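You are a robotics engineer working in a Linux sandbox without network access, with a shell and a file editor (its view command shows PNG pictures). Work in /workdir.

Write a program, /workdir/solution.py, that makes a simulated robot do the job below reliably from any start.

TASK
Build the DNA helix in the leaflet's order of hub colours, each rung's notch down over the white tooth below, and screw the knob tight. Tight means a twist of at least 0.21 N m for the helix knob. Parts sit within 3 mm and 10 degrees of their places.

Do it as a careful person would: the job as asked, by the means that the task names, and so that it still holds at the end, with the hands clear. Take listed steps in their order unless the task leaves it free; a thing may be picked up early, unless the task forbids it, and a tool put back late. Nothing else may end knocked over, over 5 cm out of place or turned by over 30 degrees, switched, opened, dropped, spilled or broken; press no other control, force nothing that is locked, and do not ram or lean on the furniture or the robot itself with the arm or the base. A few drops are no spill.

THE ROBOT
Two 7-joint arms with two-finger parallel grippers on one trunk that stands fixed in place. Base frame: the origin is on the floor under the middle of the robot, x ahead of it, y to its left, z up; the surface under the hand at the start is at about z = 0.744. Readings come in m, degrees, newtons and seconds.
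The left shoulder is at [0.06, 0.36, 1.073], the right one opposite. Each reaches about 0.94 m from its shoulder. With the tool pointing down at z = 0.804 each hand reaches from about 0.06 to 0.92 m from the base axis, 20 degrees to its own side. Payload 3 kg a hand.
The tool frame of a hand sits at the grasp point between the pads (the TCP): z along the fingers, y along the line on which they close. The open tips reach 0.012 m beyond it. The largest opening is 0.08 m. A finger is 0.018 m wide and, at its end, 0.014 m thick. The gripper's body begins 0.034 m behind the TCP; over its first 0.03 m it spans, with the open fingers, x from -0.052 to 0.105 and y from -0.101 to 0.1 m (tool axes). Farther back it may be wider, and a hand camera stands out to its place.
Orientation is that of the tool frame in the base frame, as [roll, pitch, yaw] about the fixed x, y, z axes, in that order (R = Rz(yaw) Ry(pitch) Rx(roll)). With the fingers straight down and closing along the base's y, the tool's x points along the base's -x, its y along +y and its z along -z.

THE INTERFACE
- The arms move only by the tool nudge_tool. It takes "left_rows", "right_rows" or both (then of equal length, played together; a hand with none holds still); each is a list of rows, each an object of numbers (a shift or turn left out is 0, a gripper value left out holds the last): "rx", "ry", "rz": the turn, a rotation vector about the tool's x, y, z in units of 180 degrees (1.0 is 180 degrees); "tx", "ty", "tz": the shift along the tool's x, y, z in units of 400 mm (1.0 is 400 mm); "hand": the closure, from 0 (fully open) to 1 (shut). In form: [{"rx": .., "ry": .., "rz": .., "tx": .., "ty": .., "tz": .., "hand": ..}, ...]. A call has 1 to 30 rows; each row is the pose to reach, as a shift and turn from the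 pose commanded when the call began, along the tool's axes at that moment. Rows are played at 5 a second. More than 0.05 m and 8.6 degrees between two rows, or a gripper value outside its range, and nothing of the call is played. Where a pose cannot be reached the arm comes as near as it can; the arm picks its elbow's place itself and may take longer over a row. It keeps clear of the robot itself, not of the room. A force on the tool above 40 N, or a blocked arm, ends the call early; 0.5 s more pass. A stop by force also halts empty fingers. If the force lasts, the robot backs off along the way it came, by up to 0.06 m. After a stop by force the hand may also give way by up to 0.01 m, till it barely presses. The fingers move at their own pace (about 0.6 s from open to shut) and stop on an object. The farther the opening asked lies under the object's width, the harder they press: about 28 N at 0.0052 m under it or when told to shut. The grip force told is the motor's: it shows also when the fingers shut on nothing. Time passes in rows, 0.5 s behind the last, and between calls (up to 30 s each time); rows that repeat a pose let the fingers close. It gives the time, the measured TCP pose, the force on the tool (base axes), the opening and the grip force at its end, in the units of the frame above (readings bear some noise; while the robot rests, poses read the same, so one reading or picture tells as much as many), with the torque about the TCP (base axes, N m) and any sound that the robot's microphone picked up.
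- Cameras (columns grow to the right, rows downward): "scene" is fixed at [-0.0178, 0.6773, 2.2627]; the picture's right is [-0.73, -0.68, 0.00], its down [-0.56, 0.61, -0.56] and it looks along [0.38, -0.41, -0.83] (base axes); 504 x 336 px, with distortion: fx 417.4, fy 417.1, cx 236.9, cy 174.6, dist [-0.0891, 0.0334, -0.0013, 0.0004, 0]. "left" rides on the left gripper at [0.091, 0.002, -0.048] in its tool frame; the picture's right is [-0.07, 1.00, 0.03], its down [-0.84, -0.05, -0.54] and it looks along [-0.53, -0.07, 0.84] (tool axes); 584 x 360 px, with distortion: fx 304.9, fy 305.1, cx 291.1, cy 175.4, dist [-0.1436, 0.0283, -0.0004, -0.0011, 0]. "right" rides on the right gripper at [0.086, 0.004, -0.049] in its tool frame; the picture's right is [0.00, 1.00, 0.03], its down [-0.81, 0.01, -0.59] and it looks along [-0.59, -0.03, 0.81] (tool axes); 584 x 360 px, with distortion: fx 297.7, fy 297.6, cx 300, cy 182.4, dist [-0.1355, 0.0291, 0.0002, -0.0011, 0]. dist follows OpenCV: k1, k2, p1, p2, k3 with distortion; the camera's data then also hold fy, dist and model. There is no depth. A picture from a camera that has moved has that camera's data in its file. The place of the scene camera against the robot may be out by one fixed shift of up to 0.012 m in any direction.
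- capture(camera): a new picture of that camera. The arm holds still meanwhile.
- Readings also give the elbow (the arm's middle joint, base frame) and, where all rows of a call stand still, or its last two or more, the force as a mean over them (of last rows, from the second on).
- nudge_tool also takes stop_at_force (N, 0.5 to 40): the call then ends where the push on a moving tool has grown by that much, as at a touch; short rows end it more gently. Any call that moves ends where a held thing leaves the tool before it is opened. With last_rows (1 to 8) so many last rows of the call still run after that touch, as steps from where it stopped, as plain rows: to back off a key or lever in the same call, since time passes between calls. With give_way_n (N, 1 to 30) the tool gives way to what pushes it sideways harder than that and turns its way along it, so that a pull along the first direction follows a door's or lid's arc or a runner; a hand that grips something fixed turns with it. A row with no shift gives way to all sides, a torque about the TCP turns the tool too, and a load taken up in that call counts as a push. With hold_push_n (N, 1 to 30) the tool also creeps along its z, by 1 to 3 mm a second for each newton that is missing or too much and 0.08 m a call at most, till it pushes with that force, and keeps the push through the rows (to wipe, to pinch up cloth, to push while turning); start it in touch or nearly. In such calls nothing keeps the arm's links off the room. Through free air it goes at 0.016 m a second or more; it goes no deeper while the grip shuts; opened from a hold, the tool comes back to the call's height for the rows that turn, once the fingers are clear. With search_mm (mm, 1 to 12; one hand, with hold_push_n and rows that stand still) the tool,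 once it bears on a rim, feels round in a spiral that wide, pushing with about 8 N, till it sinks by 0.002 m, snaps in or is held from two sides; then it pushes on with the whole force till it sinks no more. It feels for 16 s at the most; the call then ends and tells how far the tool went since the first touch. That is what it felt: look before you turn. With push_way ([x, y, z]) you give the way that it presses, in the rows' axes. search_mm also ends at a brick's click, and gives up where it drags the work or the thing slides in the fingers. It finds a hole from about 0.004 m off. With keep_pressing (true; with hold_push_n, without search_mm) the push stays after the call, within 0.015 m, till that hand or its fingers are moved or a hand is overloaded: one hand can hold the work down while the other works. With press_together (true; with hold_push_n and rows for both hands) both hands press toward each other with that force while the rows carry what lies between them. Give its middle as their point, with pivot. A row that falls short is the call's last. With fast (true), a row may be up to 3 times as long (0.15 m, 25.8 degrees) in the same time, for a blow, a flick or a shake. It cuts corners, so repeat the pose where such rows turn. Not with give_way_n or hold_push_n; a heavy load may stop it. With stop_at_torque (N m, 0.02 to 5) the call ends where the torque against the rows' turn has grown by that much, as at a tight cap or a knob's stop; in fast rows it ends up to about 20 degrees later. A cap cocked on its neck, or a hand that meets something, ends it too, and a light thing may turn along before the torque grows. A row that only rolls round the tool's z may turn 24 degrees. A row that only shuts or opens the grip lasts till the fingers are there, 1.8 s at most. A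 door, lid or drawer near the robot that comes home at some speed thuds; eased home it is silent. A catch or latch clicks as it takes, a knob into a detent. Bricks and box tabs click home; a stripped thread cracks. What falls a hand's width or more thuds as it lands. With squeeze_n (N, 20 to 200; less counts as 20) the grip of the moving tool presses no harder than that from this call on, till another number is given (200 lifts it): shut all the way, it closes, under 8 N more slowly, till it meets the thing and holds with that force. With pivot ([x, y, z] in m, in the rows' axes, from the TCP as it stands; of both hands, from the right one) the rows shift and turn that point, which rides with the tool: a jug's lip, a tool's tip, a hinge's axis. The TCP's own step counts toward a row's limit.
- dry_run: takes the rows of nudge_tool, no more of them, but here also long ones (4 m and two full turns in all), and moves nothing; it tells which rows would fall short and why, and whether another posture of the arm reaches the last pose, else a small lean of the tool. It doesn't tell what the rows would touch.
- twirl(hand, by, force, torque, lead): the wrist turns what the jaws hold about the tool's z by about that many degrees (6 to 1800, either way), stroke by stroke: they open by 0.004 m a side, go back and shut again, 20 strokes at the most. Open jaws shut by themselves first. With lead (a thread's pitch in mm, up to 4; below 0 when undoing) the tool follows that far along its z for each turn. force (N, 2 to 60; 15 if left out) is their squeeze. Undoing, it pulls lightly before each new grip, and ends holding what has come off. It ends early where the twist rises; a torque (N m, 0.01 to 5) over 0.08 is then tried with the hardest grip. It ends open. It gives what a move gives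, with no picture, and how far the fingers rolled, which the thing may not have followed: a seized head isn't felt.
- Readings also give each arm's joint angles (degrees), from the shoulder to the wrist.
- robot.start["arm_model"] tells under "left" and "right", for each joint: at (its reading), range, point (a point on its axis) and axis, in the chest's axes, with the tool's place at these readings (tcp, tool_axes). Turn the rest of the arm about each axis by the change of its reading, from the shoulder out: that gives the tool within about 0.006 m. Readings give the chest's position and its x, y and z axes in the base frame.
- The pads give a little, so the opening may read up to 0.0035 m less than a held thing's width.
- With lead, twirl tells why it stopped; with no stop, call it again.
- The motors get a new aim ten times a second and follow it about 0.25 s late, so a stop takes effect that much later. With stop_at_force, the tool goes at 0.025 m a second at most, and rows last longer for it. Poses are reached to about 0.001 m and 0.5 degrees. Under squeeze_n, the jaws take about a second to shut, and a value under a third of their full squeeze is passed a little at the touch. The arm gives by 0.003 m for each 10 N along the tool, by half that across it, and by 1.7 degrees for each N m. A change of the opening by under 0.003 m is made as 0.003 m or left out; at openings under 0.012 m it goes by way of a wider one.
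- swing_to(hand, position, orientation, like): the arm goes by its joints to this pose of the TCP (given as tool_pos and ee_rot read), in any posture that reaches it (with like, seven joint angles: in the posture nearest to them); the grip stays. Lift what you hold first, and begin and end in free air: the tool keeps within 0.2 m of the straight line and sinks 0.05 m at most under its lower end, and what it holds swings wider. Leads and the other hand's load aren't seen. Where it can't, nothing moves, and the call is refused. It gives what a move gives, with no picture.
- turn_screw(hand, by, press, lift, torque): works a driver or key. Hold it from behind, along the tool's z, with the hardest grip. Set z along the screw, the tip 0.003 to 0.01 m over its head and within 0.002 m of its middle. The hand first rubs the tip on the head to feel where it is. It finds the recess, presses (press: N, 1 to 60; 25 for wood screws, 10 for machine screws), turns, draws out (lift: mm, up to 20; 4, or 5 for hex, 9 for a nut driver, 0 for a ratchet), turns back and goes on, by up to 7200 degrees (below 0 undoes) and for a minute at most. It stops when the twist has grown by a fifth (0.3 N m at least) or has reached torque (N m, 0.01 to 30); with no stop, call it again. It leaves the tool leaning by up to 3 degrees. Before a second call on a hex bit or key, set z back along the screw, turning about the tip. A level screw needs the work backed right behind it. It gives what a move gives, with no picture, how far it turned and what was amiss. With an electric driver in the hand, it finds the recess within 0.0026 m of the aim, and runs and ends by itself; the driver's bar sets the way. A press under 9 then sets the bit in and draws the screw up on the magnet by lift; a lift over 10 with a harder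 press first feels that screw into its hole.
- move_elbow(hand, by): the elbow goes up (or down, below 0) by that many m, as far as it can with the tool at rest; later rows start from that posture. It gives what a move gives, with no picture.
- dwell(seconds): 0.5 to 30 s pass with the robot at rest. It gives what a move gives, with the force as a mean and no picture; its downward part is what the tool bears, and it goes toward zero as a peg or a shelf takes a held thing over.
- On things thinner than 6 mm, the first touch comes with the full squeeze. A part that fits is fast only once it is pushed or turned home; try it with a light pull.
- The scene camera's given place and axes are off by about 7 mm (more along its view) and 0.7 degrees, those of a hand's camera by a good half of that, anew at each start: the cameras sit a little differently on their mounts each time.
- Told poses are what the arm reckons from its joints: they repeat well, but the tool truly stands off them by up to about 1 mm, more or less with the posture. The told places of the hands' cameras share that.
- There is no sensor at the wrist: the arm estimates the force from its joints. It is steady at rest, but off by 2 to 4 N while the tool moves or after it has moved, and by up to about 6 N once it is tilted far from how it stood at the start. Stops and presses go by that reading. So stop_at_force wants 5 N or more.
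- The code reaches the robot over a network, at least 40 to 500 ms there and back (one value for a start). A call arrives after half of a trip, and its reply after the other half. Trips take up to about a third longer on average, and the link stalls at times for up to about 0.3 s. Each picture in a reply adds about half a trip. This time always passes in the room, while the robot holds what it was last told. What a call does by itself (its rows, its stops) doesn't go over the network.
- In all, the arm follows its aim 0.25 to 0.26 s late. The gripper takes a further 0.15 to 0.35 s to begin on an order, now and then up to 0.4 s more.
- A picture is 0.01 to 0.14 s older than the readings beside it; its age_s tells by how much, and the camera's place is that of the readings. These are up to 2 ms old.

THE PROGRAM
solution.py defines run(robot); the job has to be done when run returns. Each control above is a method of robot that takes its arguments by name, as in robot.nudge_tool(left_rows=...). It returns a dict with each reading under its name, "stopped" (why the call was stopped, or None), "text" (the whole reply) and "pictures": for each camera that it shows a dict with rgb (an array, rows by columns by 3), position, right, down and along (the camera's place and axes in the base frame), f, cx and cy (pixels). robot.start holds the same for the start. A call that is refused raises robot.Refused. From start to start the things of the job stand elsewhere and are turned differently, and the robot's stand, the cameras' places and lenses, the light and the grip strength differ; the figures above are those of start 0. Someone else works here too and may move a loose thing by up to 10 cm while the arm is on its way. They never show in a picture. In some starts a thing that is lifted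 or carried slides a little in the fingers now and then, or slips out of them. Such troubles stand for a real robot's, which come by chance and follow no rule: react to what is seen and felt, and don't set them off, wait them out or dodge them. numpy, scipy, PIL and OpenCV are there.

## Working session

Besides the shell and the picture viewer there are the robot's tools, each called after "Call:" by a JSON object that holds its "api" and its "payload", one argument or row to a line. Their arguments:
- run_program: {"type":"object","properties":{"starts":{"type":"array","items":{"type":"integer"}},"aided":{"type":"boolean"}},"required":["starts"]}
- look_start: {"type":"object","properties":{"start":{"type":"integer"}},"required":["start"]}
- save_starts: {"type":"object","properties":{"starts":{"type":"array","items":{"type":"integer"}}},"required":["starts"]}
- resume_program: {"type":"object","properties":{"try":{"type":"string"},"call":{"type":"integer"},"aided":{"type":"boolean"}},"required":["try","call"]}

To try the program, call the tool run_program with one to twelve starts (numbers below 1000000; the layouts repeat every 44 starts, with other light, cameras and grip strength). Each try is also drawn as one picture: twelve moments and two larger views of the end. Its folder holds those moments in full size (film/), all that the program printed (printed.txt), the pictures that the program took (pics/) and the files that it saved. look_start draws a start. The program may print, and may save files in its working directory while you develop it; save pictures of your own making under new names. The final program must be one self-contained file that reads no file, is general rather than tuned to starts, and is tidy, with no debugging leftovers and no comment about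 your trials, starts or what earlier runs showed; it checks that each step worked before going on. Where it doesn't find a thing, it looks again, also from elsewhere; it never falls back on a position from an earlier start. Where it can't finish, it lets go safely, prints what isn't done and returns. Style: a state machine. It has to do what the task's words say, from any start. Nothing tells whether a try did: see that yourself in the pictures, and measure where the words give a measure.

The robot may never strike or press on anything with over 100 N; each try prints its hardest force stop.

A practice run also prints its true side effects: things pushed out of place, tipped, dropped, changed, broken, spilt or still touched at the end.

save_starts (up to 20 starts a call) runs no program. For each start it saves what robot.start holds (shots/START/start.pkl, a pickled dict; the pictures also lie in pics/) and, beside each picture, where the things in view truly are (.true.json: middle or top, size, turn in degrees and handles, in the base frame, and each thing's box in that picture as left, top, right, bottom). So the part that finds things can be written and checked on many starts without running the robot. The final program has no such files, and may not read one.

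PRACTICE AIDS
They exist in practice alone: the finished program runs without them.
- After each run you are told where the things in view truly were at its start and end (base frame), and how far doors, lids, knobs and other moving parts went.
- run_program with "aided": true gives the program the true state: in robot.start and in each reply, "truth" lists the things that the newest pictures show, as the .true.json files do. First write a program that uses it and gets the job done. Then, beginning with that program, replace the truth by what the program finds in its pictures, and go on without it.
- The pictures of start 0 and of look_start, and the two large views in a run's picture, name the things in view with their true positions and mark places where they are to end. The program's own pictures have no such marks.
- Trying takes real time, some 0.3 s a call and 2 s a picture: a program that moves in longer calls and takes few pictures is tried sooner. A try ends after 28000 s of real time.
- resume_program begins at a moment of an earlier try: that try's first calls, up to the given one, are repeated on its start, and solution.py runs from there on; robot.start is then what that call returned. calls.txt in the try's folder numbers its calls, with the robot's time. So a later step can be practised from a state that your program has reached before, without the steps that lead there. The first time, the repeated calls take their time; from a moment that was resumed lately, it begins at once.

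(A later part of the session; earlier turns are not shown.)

```bash
cd /workdir && cat src/p1_geometry.py && sed -n 1,300p src/p2_vision.py
```

```text
"""Builds the DNA helix in the leaflet's order and screws the knob tight.

Each rung is fetched from its tray and laid on the bare table, taken again by one bar with
the hand leaning away from the hub (so that the hand passes the rod), lined up over the rod
while the other hand's camera watches, and led all the way down on to the tooth below.
Lengths are in metres, angles in degrees, and places in the base frame unless told otherwise.
"""
from collections import Counter, namedtuple
from dataclasses import dataclass, field, replace
from enum import Enum, auto
from functools import cached_property, lru_cache
from heapq import heappop, heappush
from itertools import count, islice, product

import cv2
import numpy as np
from scipy.ndimage import gaussian_filter1d, maximum_filter1d
from scipy.optimize import least_squares
from scipy.spatial.transform import Rotation

# ---------------------------------------------------------------------------- the kit
# A rung's own frame: origin under the hub, the bar of the hub's colour along -x, the notch
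# along -y. The stand's frame is that of the lowest rung, at the height of the table.
RUNG_COUNT = 10
TWIST, NOTCH = 36.0, -90.0
HUB_RADIUS, HUB_HEIGHT, HOLE_RADIUS = 0.016, 0.015, 0.0045
BAR_ROOT, BAR_END, BAR_HALF, BAR_LOW, BAR_HIGH = 0.0155, 0.049, 0.0056, 0.002, 0.0116
RUNG_HALF, CAP_ORBIT, CAP_HALF = 0.058, 0.053, 0.0165
TOOTH_ORBIT, TOOTH_HEIGHT = 0.012, 0.004
BASE_RADIUS, BASE_HEIGHT, COLLAR_TOP = 0.0648, 0.0145, 0.026
ROD_RADIUS, ROD_TOP, THREAD_LENGTH, PITCH = 0.004, 0.191, 0.016, 0.00125
KNOB_RADIUS, KNOB_HEIGHT, STEM_RADIUS, STEM_HEIGHT = 0.016, 0.021, 0.007, 0.007
HEAD_RADIUS, HEAD_MIDDLE, FALLEN_LEAN = 0.0146, 0.014, 44.0
TRAY_HALF, TRAY_FLOOR, TRAY_RIM, TRAY_WALL = (0.155, 0.1125), 0.004, 0.016, 0.003
SHEET_WIDTH, SHEET_LEAN = 0.42, 28.0
HEADER_HEIGHT, HEADER_END, LETTER_SIZE = 0.2545, 0.18, 0.00784
PARTNER = {"red": "green", "green": "red", "blue": "yellow", "yellow": "blue"}
HUE = {"red": 33.0, "yellow": 78.0, "green": 160.0, "blue": 251.0}
TRAY_HUE = 72.0

# ---------------------------------------------------------------------------- geometry
UP = np.array([0.0, 0.0, 1.0])
FINGERS_DOWN = np.diag([-1.0, 1.0, -1.0])


def wrap(angle):
    return (angle + 180.0) % 360.0 - 180.0


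def unit(vector):
    return vector / np.linalg.norm(vector)


def heading(angle):
    """The level unit vector(s) at this bearing."""
    angle = np.radians(angle)
    return np.stack([np.cos(angle), np.sin(angle), np.zeros_like(angle)], axis=-1)


def bearing(vector):
    return np.degrees(np.arctan2(vector[1], vector[0]))


def gap(a, b):
    """The level distance between two points."""
    return float(np.hypot(a[0] - b[0], a[1] - b[1]))


def turned(yaw=0.0, pitch=0.0, roll=0.0):
    """Rz(yaw) Ry(pitch) Rx(roll)."""
    angles = np.radians([yaw, pitch, roll])
    (cz, cy, cx), (sz, sy, sx) = np.cos(angles), np.sin(angles)
    return np.array([[cz * cy, cz * sy * sx - sz * cx, cz * sy * cx + sz * sx],
                     [sz * cy, sz * sy * sx + cz * cx, sz * sy * cx - cz * sx],
                     [-sy, cy * sx, cy * cx]])


class Frame(namedtuple("Frame", "R p")):
    """A rigid placement: axes as the columns of R, origin p."""

    def __call__(self, points):
        return np.asarray(points) @ self.R.T + self.p

    def __matmul__(self, inner):
        return Frame(self.R @ inner.R, self(inner.p))

    def inverse(self):
        return Frame(self.R.T, -self.R.T @ self.p)


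def placed(p, yaw=0.0, pitch=0.0, roll=0.0):
    return Frame(turned(yaw, pitch, roll), np.asarray(p, float))


@dataclass(eq=False)
class Thing:
    """Something that rests on a floor: p is the point under its middle. Only the knob, which
    has no colour, can lean: when it has fallen over, its top points along the yaw."""
    p: np.ndarray
    yaw: float = 0.0
    colour: str = ""
    lean: float = 0.0

    @property
    def frame(self):
        if not self.lean:
            return placed(self.p, self.yaw)
        sine, cosine = abs(np.sin(np.radians(self.lean))), np.cos(np.radians(self.lean))
        height = max(STEM_RADIUS * sine + HEAD_MIDDLE * cosine,
                     HEAD_RADIUS * sine + (HEAD_MIDDLE - STEM_HEIGHT) * abs(cosine))
        return placed(self.p + UP * height, self.yaw, self.lean) @ placed(-UP * HEAD_MIDDLE)

    @property
    def name(self):
        return f"{self.colour} rung" if self.colour else "knob"

    def turnings(self):
        """All ways to tell how it lies; there are several for the knob, as it is round."""
        if self.colour:
            return [self]
        if self.lean % 180:
            return [self, replace(self, yaw=self.yaw + 180.0, lean=-self.lean)]
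        return [replace(self, yaw=yaw) for yaw in range(0, 360, 20)]


@dataclass(frozen=True, eq=False)
class Pose:
    """A place of the TCP. At yaw 0 the hand's camera looks along +x; a positive tilt swings
    the fingers forward, which brings the camera down. Yaw counts on past a half turn."""
    p: np.ndarray
    yaw: float
    tilt: float = 0.0
    roll: float = 0.0

    @staticmethod
    def of(frame, near):
        """The pose of a tool's frame, with its yaw counted near the one given."""
        angles = Rotation.from_matrix(frame.R @ FINGERS_DOWN).as_euler("ZYX", degrees=True)
        return Pose(frame.p, near + wrap(angles[0] - near), -angles[1], angles[2])

    @cached_property
    def frame(self):
        return Frame(turned(self.yaw, -self.tilt, self.roll) @ FINGERS_DOWN, self.p)

    def shifted(self, shift):
        return replace(self, p=self.p + shift)

    def at_height(self, z):
        return self.shifted(UP * (z - self.p[2]))

    def backed_off(self, distance):
        return self.shifted(-self.frame.R[:, 2] * distance)

    def towards(self, goal, step, turn):
        """Evenly spaced poses up to the goal, no more than step and turn apart."""
        swing = np.array([goal.yaw - self.yaw, goal.tilt - self.tilt, goal.roll - self.roll])
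        shift = goal.p - self.p
        steps = int(np.ceil(max(np.linalg.norm(shift) / step, np.linalg.norm(swing) / turn, 1)))
        start = np.array([self.yaw, self.tilt, self.roll])
        return [Pose(self.p + shift * share, *(start + swing * share))
                for share in np.arange(1, steps + 1) / steps]


# ---------------------------------------------------------------------------- shapes
# A part is convex. Its tone names what marks it out in a picture; without one it only hides.
Part = namedtuple("Part", "points tone")


def drum(radius, low, high, tone=None):
    ring = heading(np.arange(0.0, 360.0, 6.0)) * radius
    return Part(np.vstack([ring + UP * low, ring + UP * high]), tone)


def block(xs, ys, zs, tone=None):
    return Part(np.array(list(product(xs, ys, zs)), float), tone)


@lru_cache
def rung_parts(colour):
    across, heights = (-BAR_HALF, BAR_HALF), (BAR_LOW, BAR_HIGH)
    parts = [drum(HUB_RADIUS, 0.0, HUB_HEIGHT, colour),
             drum(HUB_RADIUS, HUB_HEIGHT, HUB_HEIGHT, "any"),
             drum(HOLE_RADIUS, HUB_HEIGHT, HUB_HEIGHT, "dark"),
             block((-BAR_END, -BAR_ROOT), across, heights, colour),
             block((BAR_ROOT, BAR_END), across, heights, PARTNER[colour])]
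    parts += [block((side * BAR_END, side * RUNG_HALF), (-CAP_HALF, CAP_HALF), (0.001, 0.014))
              for side in (-1, 1)]
    tooth = drum(0.003, HUB_HEIGHT, HUB_HEIGHT + TOOTH_HEIGHT).points
    parts.append(Part(tooth + heading(NOTCH + TWIST) * TOOTH_ORBIT, None))
    parts.append(block((-0.004, 0.004), (-HUB_RADIUS, -0.012), (0.0, HUB_HEIGHT)))
    return parts


BASE_PARTS = [drum(BASE_RADIUS, 0.0, BASE_HEIGHT, "black")]
ROD_PARTS = [drum(ROD_RADIUS, COLLAR_TOP, ROD_TOP, "any")]
STAND_PARTS = BASE_PARTS + ROD_PARTS + [drum(HUB_RADIUS, COLLAR_TOP, COLLAR_TOP, "any")]
KNOB_PARTS = [drum(HEAD_RADIUS, STEM_HEIGHT, KNOB_HEIGHT - 0.001, "black"),
              drum(STEM_RADIUS, 0.0, STEM_HEIGHT, "black")]
TRAY_PARTS = [block((-TRAY_HALF[0], TRAY_HALF[0]), (-TRAY_HALF[1], TRAY_HALF[1]),
                    (0.0, TRAY_RIM), "tan")]


def parts_of(thing):
    return rung_parts(thing.colour) if thing.colour else KNOB_PARTS


def finger_parts(opening, margin):
    """The two fingers in the tool's frame."""
    inner = opening / 2 - margin
    tips = block((-0.009 - margin, 0.009 + margin), (inner, inner + 0.014 + 2 * margin),
                 (0.012 + margin,)).points
    roots = block((-0.012 - margin, 0.012 + margin), (inner, inner + 0.03 + 2 * margin),
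                  (-0.04,)).points
    return [Part(np.vstack([tips, roots]) * (1, side, 1), None) for side in (-1, 1)]


def moved(parts, frame):
    """The parts as mere screens, put in this frame."""
    return [Part(frame(part.points), None) for part in parts]


# ---------------------------------------------------------------------------- pictures
def told_frame(picture):
    axes = np.array([picture["right"], picture["down"], picture["along"]], float).T
    return Frame(Rotation.from_matrix(axes).as_matrix(), np.array(picture["position"], float))


class View:
    """A picture with the place of its camera. What the screens hide reads as NaN."""

    def __init__(self, picture, frame, cast, screens=()):
        self.frame = frame
        self.focal = np.array([picture["f"], picture.get("fy", picture["f"])])
        self.centre = np.array([picture["cx"], picture["cy"]])
        self.dist = np.array(picture.get("dist", np.zeros(5)), float)
        self.rgb = (picture["rgb"] / cast).astype(np.float32)
        self.blind = np.zeros(self.rgb.shape[:2], np.uint8)
        for screen in screens:
            hull = cv2.convexHull(np.round(self.project(screen.points)).astype(np.int32))
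            cv2.fillConvexPoly(self.blind, hull, 1)

    def project(self, points, frame=None):
        local = (frame or self.frame).inverse()(points)
        depth = np.maximum(local[..., 2], 0.01)
        x, y = local[..., 0] / depth, local[..., 1] / depth
        k1, k2, p1, p2, k3 = self.dist
        r2 = np.minimum(x * x + y * y, 3.0)
        gain = 1 + r2 * (k1 + r2 * (k2 + r2 * k3))
        bent = np.stack([x * (gain + 2 * p1 * y) + p2 * (r2 + 2 * x * x),
                         y * (gain + 2 * p2 * x) + p1 * (r2 + 2 * y * y)], axis=-1)
        return np.clip(bent * self.focal + self.centre, -1e4, 1e4)

    def on_level(self, pixel, z):
        """The point at height z that this pixel shows."""
        bent = ((np.asarray(pixel, float) - self.centre) / self.focal).reshape(1, 1, 2)
        flat = cv2.undistortPoints(bent, np.eye(3), self.dist).ravel()
        ray = self.frame.R @ np.append(flat, 1.0)
        return self.frame.p + ray * (z - self.frame.p[2]) / ray[2]

    @cached_property
    def tones(self):
        """For each tone a picture that rises by about 1 from the background to the thing."""
        smooth = cv2.GaussianBlur(self.rgb, (0, 0), 0.6)
        smooth[self.blind > 0] = np.nan
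        total = smooth.sum(axis=2) + 15.0
        red, green, blue = np.moveaxis(smooth, 2, 0) / total
        chroma = (red - green) / np.sqrt(2) + 1j * (red + green - 2 * blue) / np.sqrt(6)
        tones = {"dark": -2.0 * np.log(total), "vivid": np.abs(chroma) / 0.25}
        for colour, hue in HUE.items():
            tint = chroma * np.exp(-1j * np.radians(hue))
            tones[colour] = np.clip(tint.real - 1.2 * np.abs(tint.imag), 0.0, None) / 0.22
        tan = (chroma * np.exp(-1j * np.radians(TRAY_HUE))).real
        tones["tan"] = np.clip(tan, 0.0, 0.07) / 0.05
        tones["black"] = tones["dark"] - 0.4 * tones["tan"]
        tones["any"] = np.dstack([tones["dark"], 4 * chroma.real, 4 * chroma.imag])
        return {name: layer.astype(np.float32) for name, layer in tones.items()}

    def read(self, tone, pixels):
        pixels = pixels.astype(np.float32)
        return cv2.remap(self.tones[tone], pixels[..., 0], pixels[..., 1], cv2.INTER_LINEAR,
                         borderValue=np.nan)

    def sample(self, tone, points):
        return self.read(tone, self.project(points))

    def paint(self, colour, points):
        """From 0 to 1, how surely each point shows in this colour."""
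        return np.clip((self.sample(colour, points) - 0.4) / 0.2, 0.0, 1.0)

    def shows(self, point):
        return bool(np.isfinite(self.sample("dark", np.reshape(point, (1, 1, 3)))))


def level_grid(middle, half_x, half_y, step):
    """Points of a level patch, rows along x and columns along y."""
    xs, ys = np.meshgrid(np.arange(-half_x, half_x, step), np.arange(-half_y, half_y, step),
                         indexing="ij")
    return middle + np.stack([xs, ys, np.zeros_like(xs)], axis=-1)


def colour_cast(views, grid):
    """The tint of the grey table, which is the least warm of the large things in this patch."""
    rgb = np.array([cv2.remap(cv2.blur(view.rgb, (7, 7)), view.project(grid).astype(np.float32),
                              None, cv2.INTER_NEAREST) for view in views])
    rgb = rgb[np.isfinite([view.sample("dark", grid) for view in views]) & (rgb.min(axis=3) > 30)]
    tints = rgb / rgb.mean(axis=1, keepdims=True)
    cast = tints[np.argsort(tints[:, 0] - tints[:, 2])[len(tints) // 4]]
    for _ in range(5):
        cast = tints[np.linalg.norm(tints - cast, axis=1) < 0.06].mean(axis=0)
    return cast


def mean_seen(layers, least=1):
    """The mean of the layers without what is hidden, made up with zeros to this many."""
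    return np.nansum(layers, axis=0) / np.maximum(np.isfinite(layers).sum(axis=0), least)


def peaks(score, floor, apart):
    """Indices of the local maxima above the floor, best first."""
    crest = cv2.dilate(score, np.ones((apart, apart), np.uint8))
    found = np.argwhere((score >= crest) & (score > floor))
    return sorted(map(tuple, found), key=lambda index: -score[index])


# ---------------------------------------------------------------------------- outline fitting
SWELL = 0.6
LONG_REACHES = (7, 5, 3, 2, 1.5)
Fit = namedtuple("Fit", "frame support seen")


def outline(view, frame, parts, screens):
    """Yields tone, points (in the thing's frame) and outward picture normals along the parts'
    outlines, without the stretches that lie behind another part, merge with one of the same
    tone, or meet a screen. A flat part is a marking on top, which hides nothing."""
    solids = [frame(part.points) for part in parts] + [screen.points for screen in screens]
    tones = [part.tone for part in parts] + [None] * len(screens)
    marking = [np.ptp(part.points[:, 2]) == 0 for part in parts] + [False] * len(screens)
    depths = [np.linalg.norm(points.mean(axis=0) - view.frame.p) for points in solids[:len(parts)]]
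    depths += [0.0] * len(screens)
    flats = [view.project(points) for points in solids]
    rings = [cv2.convexHull(flat.astype(np.float32), returnPoints=False)[:, 0] for flat in flats]
    walls = []
    for flat, ring in zip(flats, rings):
        sides = np.roll(flat[ring], -1, axis=0) - flat[ring]
        lengths = np.linalg.norm(sides, axis=1) + 1e-9
        walls.append((flat[ring], sides[:, ::-1] * (1, -1) / lengths[:, None], lengths))
    for index, part in enumerate(parts):
        if part.tone is None:
            continue
        _, normals, lengths = walls[index]
        ends = np.cumsum(lengths)
        marks = np.linspace(0.0, ends[-1], int(np.clip(ends[-1] / 2, 8, 400)), endpoint=False)
        side = np.searchsorted(ends, marks, side="right")
        corners = part.points[rings[index]]
        left = ((ends[side] - marks) / lengths[side])[:, None]
        points = corners[side] * left + np.roll(corners, -1, axis=0)[side] * (1 - left)
        pixels = view.project(frame(points))
        depth = np.linalg.norm(frame(points) - view.frame.p, axis=1)
        free = np.ones(len(points), bool)
        for other, (starts, outward, _) in enumerate(walls):
            if other == index or marking[other] or marking[index] and tones[other]:
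                continue
            outside = np.max(pixels @ outward.T - np.sum(starts * outward, axis=1), axis=1)
            if tones[other] == part.tone or marking[index] or other >= len(parts):
                free &= outside > 1.0
            else:
                free &= (outside > -2.0) | (depth < depths[other])
        if free.any():
            yield part.tone, points[free], normals[side][free]


def edges(view, tone, pixels, normals, reach):
    """Where the tone falls off along each normal: the offset in pixels, whether there is such
    an edge, and whether the place shows in the picture at all."""
    steps = np.arange(-reach - 1.5, reach + 1.6, 0.5)
    profile = view.read(tone, pixels[:, None] + steps[:, None] * normals[:, None])
    fall = profile[:, :-4] - profile[:, 4:]
    if tone == "any":
        fall = np.linalg.norm(fall, axis=2)
    visible = np.isfinite(fall).all(axis=1)
    fall = np.nan_to_num(fall)
    steps = steps[2:-2]
    crest = (fall[:, 1:-1] >= fall[:, :-2]) & (fall[:, 1:-1] > fall[:, 2:])
    merit = crest * fall[:, 1:-1] * np.exp(-0.5 * (steps[1:-1] / reach) ** 2)
    best = np.argmax(merit, axis=1)
    before, peak, after = (fall[np.arange(len(fall)), best + shift] for shift in range(3))
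    bend = np.maximum(2 * peak - before - after, 1e-6)
    offset = steps[best + 1] + 0.25 * np.clip((after - before) / bend, -1, 1)
    return offset, visible & (merit.max(axis=1) > 0.12), visible


def nudged(frame, change):
    """The frame after a small shift (m) and turn (degrees) along its own x, y, z."""
    return frame @ placed(change[:3], change[5], change[4], change[3])


def fit_outline(views, parts, frame, spread, screens=(), reaches=(5, 3, 2, 1.5, 1.5)):
    """Moves the frame till the parts' outlines lie on the edges in the views. The spread says
    how far it may be off along and about its x, y and z. Blur makes a thing look a little larger
    or smaller all round, which is fitted too. Support is the share of the outline in view that
    found its edge."""
    spread = np.append(spread, SWELL)
    change = np.zeros(7)
    support = seen = 0
    for reach in reaches:
        now = nudged(frame, change * spread)
        probes = [nudged(frame, (change + 0.01 * axis) * spread) for axis in np.eye(6, 7)]
        slopes, offsets, seen = [np.zeros((0, 7))], [np.zeros(0)], 0
        for view in views:
            for tone, points, normals in outline(view, now, parts, screens):
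                pixels = view.project(now(points))
                offset, found, visible = edges(view, tone, pixels + normals * SWELL * change[6],
                                               normals, reach)
                slope = [np.sum((view.project(probe(points)) - pixels) * normals, axis=1) / 0.01
                         for probe in probes] + [np.full(len(points), SWELL)]
                slopes.append(np.transpose(slope)[found])
                offsets.append(offset[found])
                seen += int(visible.sum())
        slopes, offsets = np.vstack(slopes), np.concatenate(offsets)
        step = np.zeros(7)
        for width in (reach, reach / 2, reach / 3, reach / 3):
            weights = 0.5 / (1 + ((offsets - slopes @ step) / width) ** 2) ** 2
            weighted = slopes.T * weights
            step = np.linalg.solve(weighted @ slopes + np.eye(7), weighted @ offsets - change)
        change += step
        support = np.sum(np.abs(offsets - slopes @ step) < 1.0) / max(seen, 1)
    return Fit(nudged(frame, change * spread), support, seen)


def fit_thing(views, parts, frame, spread, screens=()):
    """The bars pin a rung down except along their length, so several places are tried."""
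    fits = [fit_outline(views, parts, frame @ placed((slide, 0.0, 0.0)), spread, screens)
            for slide in (0.0, 0.005, -0.005)]
    return max(fits, key=lambda fit: fit.support)


def flat_spread(shift, turn):
    return (shift, shift, 0.0, 0.0, 0.0, turn)


def upright(frame, colour=""):
    return Thing(frame.p, bearing(frame.R[:, 0]), colour)


# ---------------------------------------------------------------------------- finding things
YAWS = np.arange(0.0, 360.0, 4.0)


def bar_match(views, hub, colour):
    """For each of the YAWS, from 0 to 1, how well a rung's two bars show around this point."""
    spokes = heading(YAWS)[:, None] * np.linspace(0.021, 0.044, 8)[:, None]
    own, other = (mean_seen(np.hstack([view.paint(tone, hub + side * spokes) for view in views]).T, 8)
                  for tone, side in ((colour, -1), (PARTNER[colour], 1)))
    return gaussian_filter1d(np.sqrt(own * other), 1.5, mode="wrap")


def find_rungs(view, middle, half_x, half_y, ground):
    """The rungs that lie flat within this patch; ground(p) is the floor's point under p."""
    grid = level_grid(middle + UP * BAR_HIGH, half_x, half_y, 0.002)
    disc = cv2.getStructuringElement(cv2.MORPH_ELLIPSE, (15, 15)).astype(np.float32)
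    hints = []
```

```bash
cd /workdir && sed -n 301,600p src/p2_vision.py
```

```text
    for colour in HUE:
        filled = cv2.filter2D(np.nan_to_num(view.paint(colour, grid)), -1, disc / disc.sum())
        for index in peaks(cv2.GaussianBlur(filled, (0, 0), 1.0), 0.55, 9):
            bars = bar_match([view], grid[index], colour)
            if bars.max() > 0.35:
                hints.append((bars.max() + filled[index], colour,
                              placed(ground(grid[index]), YAWS[np.argmax(bars)])))
    rungs = []
    for _, colour, frame in sorted(hints, key=lambda hint: -hint[0]):
        fit = fit_thing([view], rung_parts(colour), frame @ placed((0.003, 0.0, 0.0)),
                        flat_spread(0.005, 8.0))
        if fit.support > 0.5 and all(gap(rung.p, fit.frame.p) > 0.025 for rung in rungs):
            rungs.append(upright(fit.frame, colour))
    return rungs


def fit_threaded(views, rung, foot):
    """The fit of a rung on the rod, which may be down at its place or up on the tooth."""
    rod = moved([drum(ROD_RADIUS, rung.p[2] - foot[2] + HUB_HEIGHT, ROD_TOP)], placed(foot))
    fits = [fit_outline(views, parts_of(rung), placed(rung.p + UP * lift, rung.yaw),
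                        (0.0004, 0.0004, 0.003, 1.5, 1.5, 3.0), rod) for lift in (0.0, 0.0035)]
    return max(fits, key=lambda fit: fit.support)


def find_threaded(views, goal, foot):
    """The rung of the goal's colour that is on the rod at about its height, however turned."""
    bars = bar_match(views, goal.p + UP * BAR_HIGH, goal.colour)
    top = goal.p + UP * HUB_HEIGHT + 0.011 * heading(YAWS)[None]
    hub = mean_seen(np.ravel([view.paint(goal.colour, top) for view in views]))
    fit = fit_threaded(views, replace(goal, yaw=YAWS[np.argmax(bars)]), foot)
    if bars.max() > 0.45 and hub > 0.5 and fit.support > 0.3:
        return upright(fit.frame, goal.colour)
    return None


def best_fitting(views, parts, hints, support):
    """Of the hints (score, place), the places where this round thing fits, the best first."""
    fits = [(score, fit_outline(views, parts, placed(place), flat_spread(0.005, 0.0),
                                reaches=LONG_REACHES)) for score, place in hints[:15]]
    fits.sort(key=lambda item: -item[0] * item[1].support ** 2)
    return [fit.frame.p for _, fit in fits if fit.support > support]


def find_stands(views, middle, half_x, half_y, stack):
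    """Places of the stand, the likeliest first. It is known by the near half of its dark rim,
    which the stack (parts in the stand's frame) does not hide."""
    grid = level_grid(middle, half_x, half_y, 0.004)
    rims = []
    for view, way in product(views, heading(np.arange(0.0, 360.0, 15.0))):
        inside, outside = (grid + UP * 0.6 * BASE_HEIGHT + way * (BASE_RADIUS + more)
                           for more in (-0.003, 0.011))
        rim = np.tanh(view.sample("black", inside) - view.sample("black", outside))
        rim -= view.sample("vivid", inside) > 0.5
        rims.append(np.where((view.frame.p - inside) @ way > -0.03, rim, np.nan))
    score = cv2.GaussianBlur(mean_seen(rims, 16), (0, 0), 0.8)
    hints = [(score[index], grid[index]) for index in peaks(score, 0.4, 15)]
    return best_fitting(views, BASE_PARTS + stack, hints, 0.15)


def find_knobs(views, middle, half_x, half_y, support):
    """Places of the knob, a dark spot with light on most sides, the likeliest first."""
    grid, lift = level_grid(middle, half_x, half_y, 0.003), UP * 0.7 * KNOB_HEIGHT
    disc = cv2.getStructuringElement(cv2.MORPH_ELLIPSE, (9, 9))
    scores = []
    for view in views:
        black = view.sample("black", grid + lift) - 3.0 * (view.sample("vivid", grid + lift) > 0.5)
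        seen, total = (cv2.filter2D(np.float32(layer), -1, disc / disc.sum())
                       for layer in (np.isfinite(black), np.nan_to_num(black)))
        around = [view.sample("black", grid + lift + way * (KNOB_RADIUS + 0.01))
                  for way in heading(np.arange(0.0, 360.0, 30.0))]
        contrast = total / np.where(seen > 0.6, seen, np.nan) - around
        scores.append(np.sort(contrast, axis=0)[2:7].mean(axis=0))
    score = cv2.GaussianBlur(mean_seen(scores), (0, 0), 1.0)
    hints = [(score[index], grid[index]) for index in peaks(score, 0.4, 9)]
    return best_fitting(views, KNOB_PARTS, hints, support)


def knob_as_it_lies(views, place):
    """(support, knob) at about this place: upright, on its head, on its rim or on its side."""
    options = []
    for lean, yaw in ((0.0, 0.0), (180.0, 0.0), *product((FALLEN_LEAN, 90.0), range(0, 360, 40))):
        rest = Thing(np.zeros(3), lean=lean).frame
        fit = fit_outline(views, [Part(rest(part.points), part.tone) for part in KNOB_PARTS],
                          placed(place, yaw), flat_spread(0.005, 15.0), reaches=LONG_REACHES)
        options.append((fit.support + 0.08 * (lean == 0), replace(upright(fit.frame), lean=lean)))
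    return max(options, key=lambda option: option[0])


def find_trays(views, middle, half_x, half_y):
    """The trays on the table at the middle's height."""
    step = 0.004
    length, width = (2 * half / step for half in TRAY_HALF)
    hints = []
    for yaw in np.arange(0.0, 180.0, 4.0):
        reach = np.hypot(half_x, half_y)
        grid = placed(middle + UP * TRAY_RIM, yaw)(level_grid(np.zeros(3), reach, reach, step))
        tan = mean_seen(np.sign([view.sample("tan", grid) - 0.45 for view in views]))
        inner, edge, outer = (cv2.boxFilter(tan, -1, (round(width + grow), round(length + grow)),
                                            normalize=False) for grow in (-8, 0, 8))
        score = (2 * edge - inner - outer) / (16 * (length + width))
        hints += [(score[index], placed(grid[index] - UP * TRAY_RIM, yaw))
                  for index in peaks(score, 0.45, 25)]
    trays = []
    for _, frame in sorted(hints, key=lambda hint: -hint[0]):
        if len(trays) < 2 and all(gap(tray.p, frame.p) > 0.2 for tray in trays):
            trays.append(upright(fit_outline(views, TRAY_PARTS, frame,
                                             flat_spread(0.01, 3.0)).frame))
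    return trays


def find_tooth(views, foot):
    """The yaw of the bare stand, from the white tooth on its collar; None if none stands out."""
    yaws = np.arange(0.0, 360.0)
    orbits = TOOTH_ORBIT + np.linspace(-0.002, 0.002, 5)[:, None, None]
    scores = []
    for view in views:
        frame = fit_outline([view], STAND_PARTS, placed(foot), (0.002, 0.002, 0.001, 0, 0, 0)).frame
        ring = frame(heading(yaws + NOTCH) * orbits + UP * (COLLAR_TOP + TOOTH_HEIGHT / 2))
        light = gaussian_filter1d(-view.sample("dark", ring).mean(axis=0) / 2, 5.0, mode="wrap")
        sight = unit((frame.p - view.frame.p) * (1, 1, 0))
        spokes = ring[2] - frame.p
        light[(spokes @ sight > 0) & (np.abs(np.cross(spokes, sight)[:, 2]) < 0.006)] = np.nan
        beside = np.fmax(np.roll(light, 30), np.roll(light, -30))
        scores.append(light - beside)
    score = gaussian_filter1d(mean_seen(scores, 2), 3.0, mode="wrap")
    best = np.argmax(score)
    rival = score[np.abs(wrap(yaws - yaws[best])) > 30].max()
    return wrap(yaws[best]) if score[best] > max(0.08, 2.5 * rival) else None


def rod_offset(view, foot, low):
    """The level direction across the line of sight, and how far the rod (above the height low)
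    stands off the foot in that direction; None for that if its two edges do not show."""
    across = unit(np.cross(UP, foot - view.frame.p))
    step = 0.0002
    shifts = np.arange(-0.012, 0.012, step)
    heights = np.linspace(max(low, ROD_TOP - 0.08), ROD_TOP - 0.003, 50)
    points = foot + shifts[:, None] * across + heights[:, None, None] * UP
    pixel = gap(foot, view.frame.p) / view.focal[0]
    edge = np.linalg.norm(view.sample("any", points + across * pixel / 2)
                          - view.sample("any", points - across * pixel / 2), axis=2)
    rows = np.isfinite(edge).all(axis=1)
    if rows.sum() < 8:
        return across, None
    profile = np.tanh(edge[rows] / 0.3).mean(axis=0)
    radius = round(ROD_RADIUS / step)
    beyond = np.maximum(np.roll(profile, radius + 12), np.roll(profile, -radius - 12))
    score = np.sqrt(np.roll(profile, radius) * np.roll(profile, -radius)) - beyond / 2
    score[np.abs(shifts) > 0.005] = 0.0
    return across, shifts[np.argmax(score)] if score.max() > 0.08 else None


def fit_mounts(sightings):
    """From (camera number, view, rung) for many views: how each of the two cameras truly sits
    against the place that its views assume. None if the views are too few or disagree."""
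    hubs, rows = [], []
    for camera, view, rung in sightings:
        same = [number for number, hub in enumerate(hubs)
                if hub.colour == rung.colour and gap(hub.p, rung.p) < 0.025]
        if not same:
            hubs.append(rung)
        rows.append((camera, view, same[0] if same else len(hubs) - 1,
                     view.project(rung.p + UP * HUB_HEIGHT)))
    if min(sum(row[0] == camera for row in rows) for camera in (0, 1)) < 10:
        return None
    tops = np.array([hub.p for hub in hubs]) + UP * HUB_HEIGHT

    def fixes(guess):
        return [nudged(placed(np.zeros(3)), change * np.repeat((0.003, 0.3), 3))
                for change in guess[:12].reshape(2, 6)]

    def misses(guess):
        places = tops + 0.01 * guess[13:].reshape(-1, 2) @ np.eye(2, 3) + UP * 0.001 * guess[12]
        fix = fixes(guess)
        return np.concatenate([view.project(places[number], view.frame @ fix[camera]) - pixel
                               for camera, view, number, pixel in rows])

    guess = np.zeros(13 + 2 * len(hubs))
    for loss in ("soft_l1", "cauchy"):
        guess = least_squares(lambda guess: np.append(misses(guess) / 0.5, guess[:13]),
                              guess, loss=loss).x
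    return fixes(guess) if np.median(np.abs(misses(guess))) < 0.7 else None


# ---------------------------------------------------------------------------- the leaflet
def find_header(view, stand):
    """The frame of the leaflet's top line: a long dark ridge, level, somewhere behind the
    stand. Its x points away from the reader. None if no such line shows."""
    step = 0.002
    middle = stand + (0.32, 0.0, HEADER_HEIGHT)
    grid = level_grid(middle, 0.3, 0.5, step)
    above, on, below = (cv2.blur(view.sample("dark", grid + UP * rise), (3, 1))
                        for rise in (0.007, 0.0, -0.007))
    ridge = np.clip(np.nan_to_num(on - np.maximum(above, below)), -0.1, 0.5)
    centre = (ridge.shape[1] / 2, ridge.shape[0] / 2)
    best = (0.12, None)
    for yaw in np.arange(-35.0, 35.0, 0.5):
        level = cv2.warpAffine(ridge, cv2.getRotationMatrix2D(centre, -yaw, 1.0), ridge.shape[::-1])
        score = cv2.blur(level, (int(0.8 * SHEET_WIDTH / step), 3))
        index = np.unravel_index(np.argmax(score), score.shape)
        if score[index] > best[0]:
            best = (score[index], placed(middle, yaw) @ placed(grid[index] - middle))
    return best[1]


# Bold capitals in hundredths of an em: the advance, then strokes as x, y, x, y, ...
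GLYPHS = {
    "B": (72, (14, 6, 14, 66, 50, 66, 58, 53, 48, 38, 14, 38, 50, 37, 60, 21, 50, 6, 14, 6)),
    "D": (72, (14, 6, 14, 66, 45, 66, 58, 53, 60, 36, 58, 19, 45, 6, 14, 6)),
    "E": (67, (56, 66, 14, 66, 14, 6, 57, 6), (14, 37, 53, 37)),
    "G": (78, (63, 54, 52, 66, 28, 66, 13, 50, 13, 22, 28, 6, 50, 6, 65, 14, 65, 32, 46, 32)),
    "L": (61, (14, 66, 14, 6, 53, 6)),
    "N": (72, (14, 6, 14, 66, 58, 6, 58, 66)),
    "O": (78, (28, 6, 12, 22, 12, 50, 28, 66, 50, 66, 66, 50, 66, 22, 50, 6, 28, 6)),
    "R": (72, (14, 6, 14, 66, 50, 66, 59, 52, 48, 37, 14, 37), (42, 35, 61, 6)),
    "U": (72, (14, 66, 14, 20, 26, 6, 46, 6, 58, 20, 58, 66)),
    "W": (94, (9, 66, 25, 6, 47, 66, 69, 6, 85, 66)),
    "Y": (67, (11, 66, 33, 32, 56, 66), (33, 32, 33, 6)),
}
SPACE = 28


@lru_cache
def word_picture(word):
    """The word between two spaces at 16 pixels an em, blurred, and its advance in pixels."""
    advance = SPACE + sum(GLYPHS[letter][0] for letter in word)
    ink = np.zeros((100, advance + SPACE), np.uint8)
    pen = SPACE
    for letter in word:
        width, *strokes = GLYPHS[letter]
        lines = [np.reshape(stroke, (-1, 2)) + (pen, 14) for stroke in strokes]
        cv2.polylines(ink, [line.astype(np.int32) for line in lines], False, 255, 13)
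        pen += width
    small = cv2.resize(ink[::-1].astype(np.float32), None, fx=0.16, fy=0.16,
                       interpolation=cv2.INTER_AREA)
    small = cv2.GaussianBlur(small, (0, 0), 1.8)
    return small - small.mean(axis=1, keepdims=True), round(advance * 0.16)


def best_wording(strip, counts):
    """The order of these colour words that fits the end of the strip best: (score, order,
    the column where the last word ends)."""
    level = gaussian_filter1d(strip, 40.0, axis=1)
    matches = {}
    for colour in counts:
        picture, advance = word_picture(colour.upper())
        match = cv2.matchTemplate(strip - level, picture, cv2.TM_CCOEFF_NORMED).max(axis=0)
        matches[colour] = np.pad(match * advance, (0, picture.shape[1] - 1))

    @lru_cache(maxsize=None)
    def tail(left):
        """For each column, the score of the words left if they begin there, and the first."""
        if not left:
            ink = cv2.blur(strip[6:-6].mean(axis=0)[None] - strip.min(axis=0), (25, 1))[0]
            return -150.0 * np.roll(ink, -17) / max(np.percentile(ink, 75), 0.05), None
        options = []
        for colour in sorted(set(left)):
            index = left.index(colour)
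            rest = tail(left[:index] + left[index + 1:])[0]
            advance = word_picture(colour.upper())[1]
            rest = np.pad(maximum_filter1d(rest, 3)[advance:], (0, advance), constant_values=-1e4)
            options.append(matches[colour] + rest)
        return np.max(options, axis=0), np.array(sorted(set(left)))[np.argmax(options, axis=0)]

    left = sorted(counts.elements())
    score = tail(tuple(left))[0]
    column, order = int(np.argmax(score)), []
    while left:
        order.append(str(tail(tuple(left))[1][column]))
        left.remove(order[-1])
        column += word_picture(order[-1].upper())[1] - 1
        column += int(np.argmax(tail(tuple(left))[0][column:column + 3]))
    return score.max(), tuple(order), column


def read_header(view, header, counts):
    """The colours that the top line lists, and the frame at the sheet's middle on that line.
    None if the words match badly or are partly hidden."""
    readings = []
    for scale in np.arange(0.955, 1.05, 0.015):
        step = scale * LETTER_SIZE / 16
        along, down = np.meshgrid(np.arange(0.3, -0.3, -step), np.arange(-9.5, 10) * step)
        points = np.stack([np.zeros_like(along), along, -down], axis=-1)
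        dark = view.sample("dark", (header @ placed(np.zeros(3), 0.0, SHEET_LEAN))(points))
        score, order, end = best_wording(np.nan_to_num(dark - dark.min(axis=0)), counts)
        length = sum(word_picture(colour.upper())[1] for colour in order)
        whole = np.isfinite(dark[:, max(end - length, 0):end + 40]).all()
        readings.append((score / length, order, along[0, end], whole))
    match, order, end, whole = max(readings)
    if match < 0.6 or not whole:
        return None
    return order, header @ placed((0.0, end + HEADER_END, 0.0))
```

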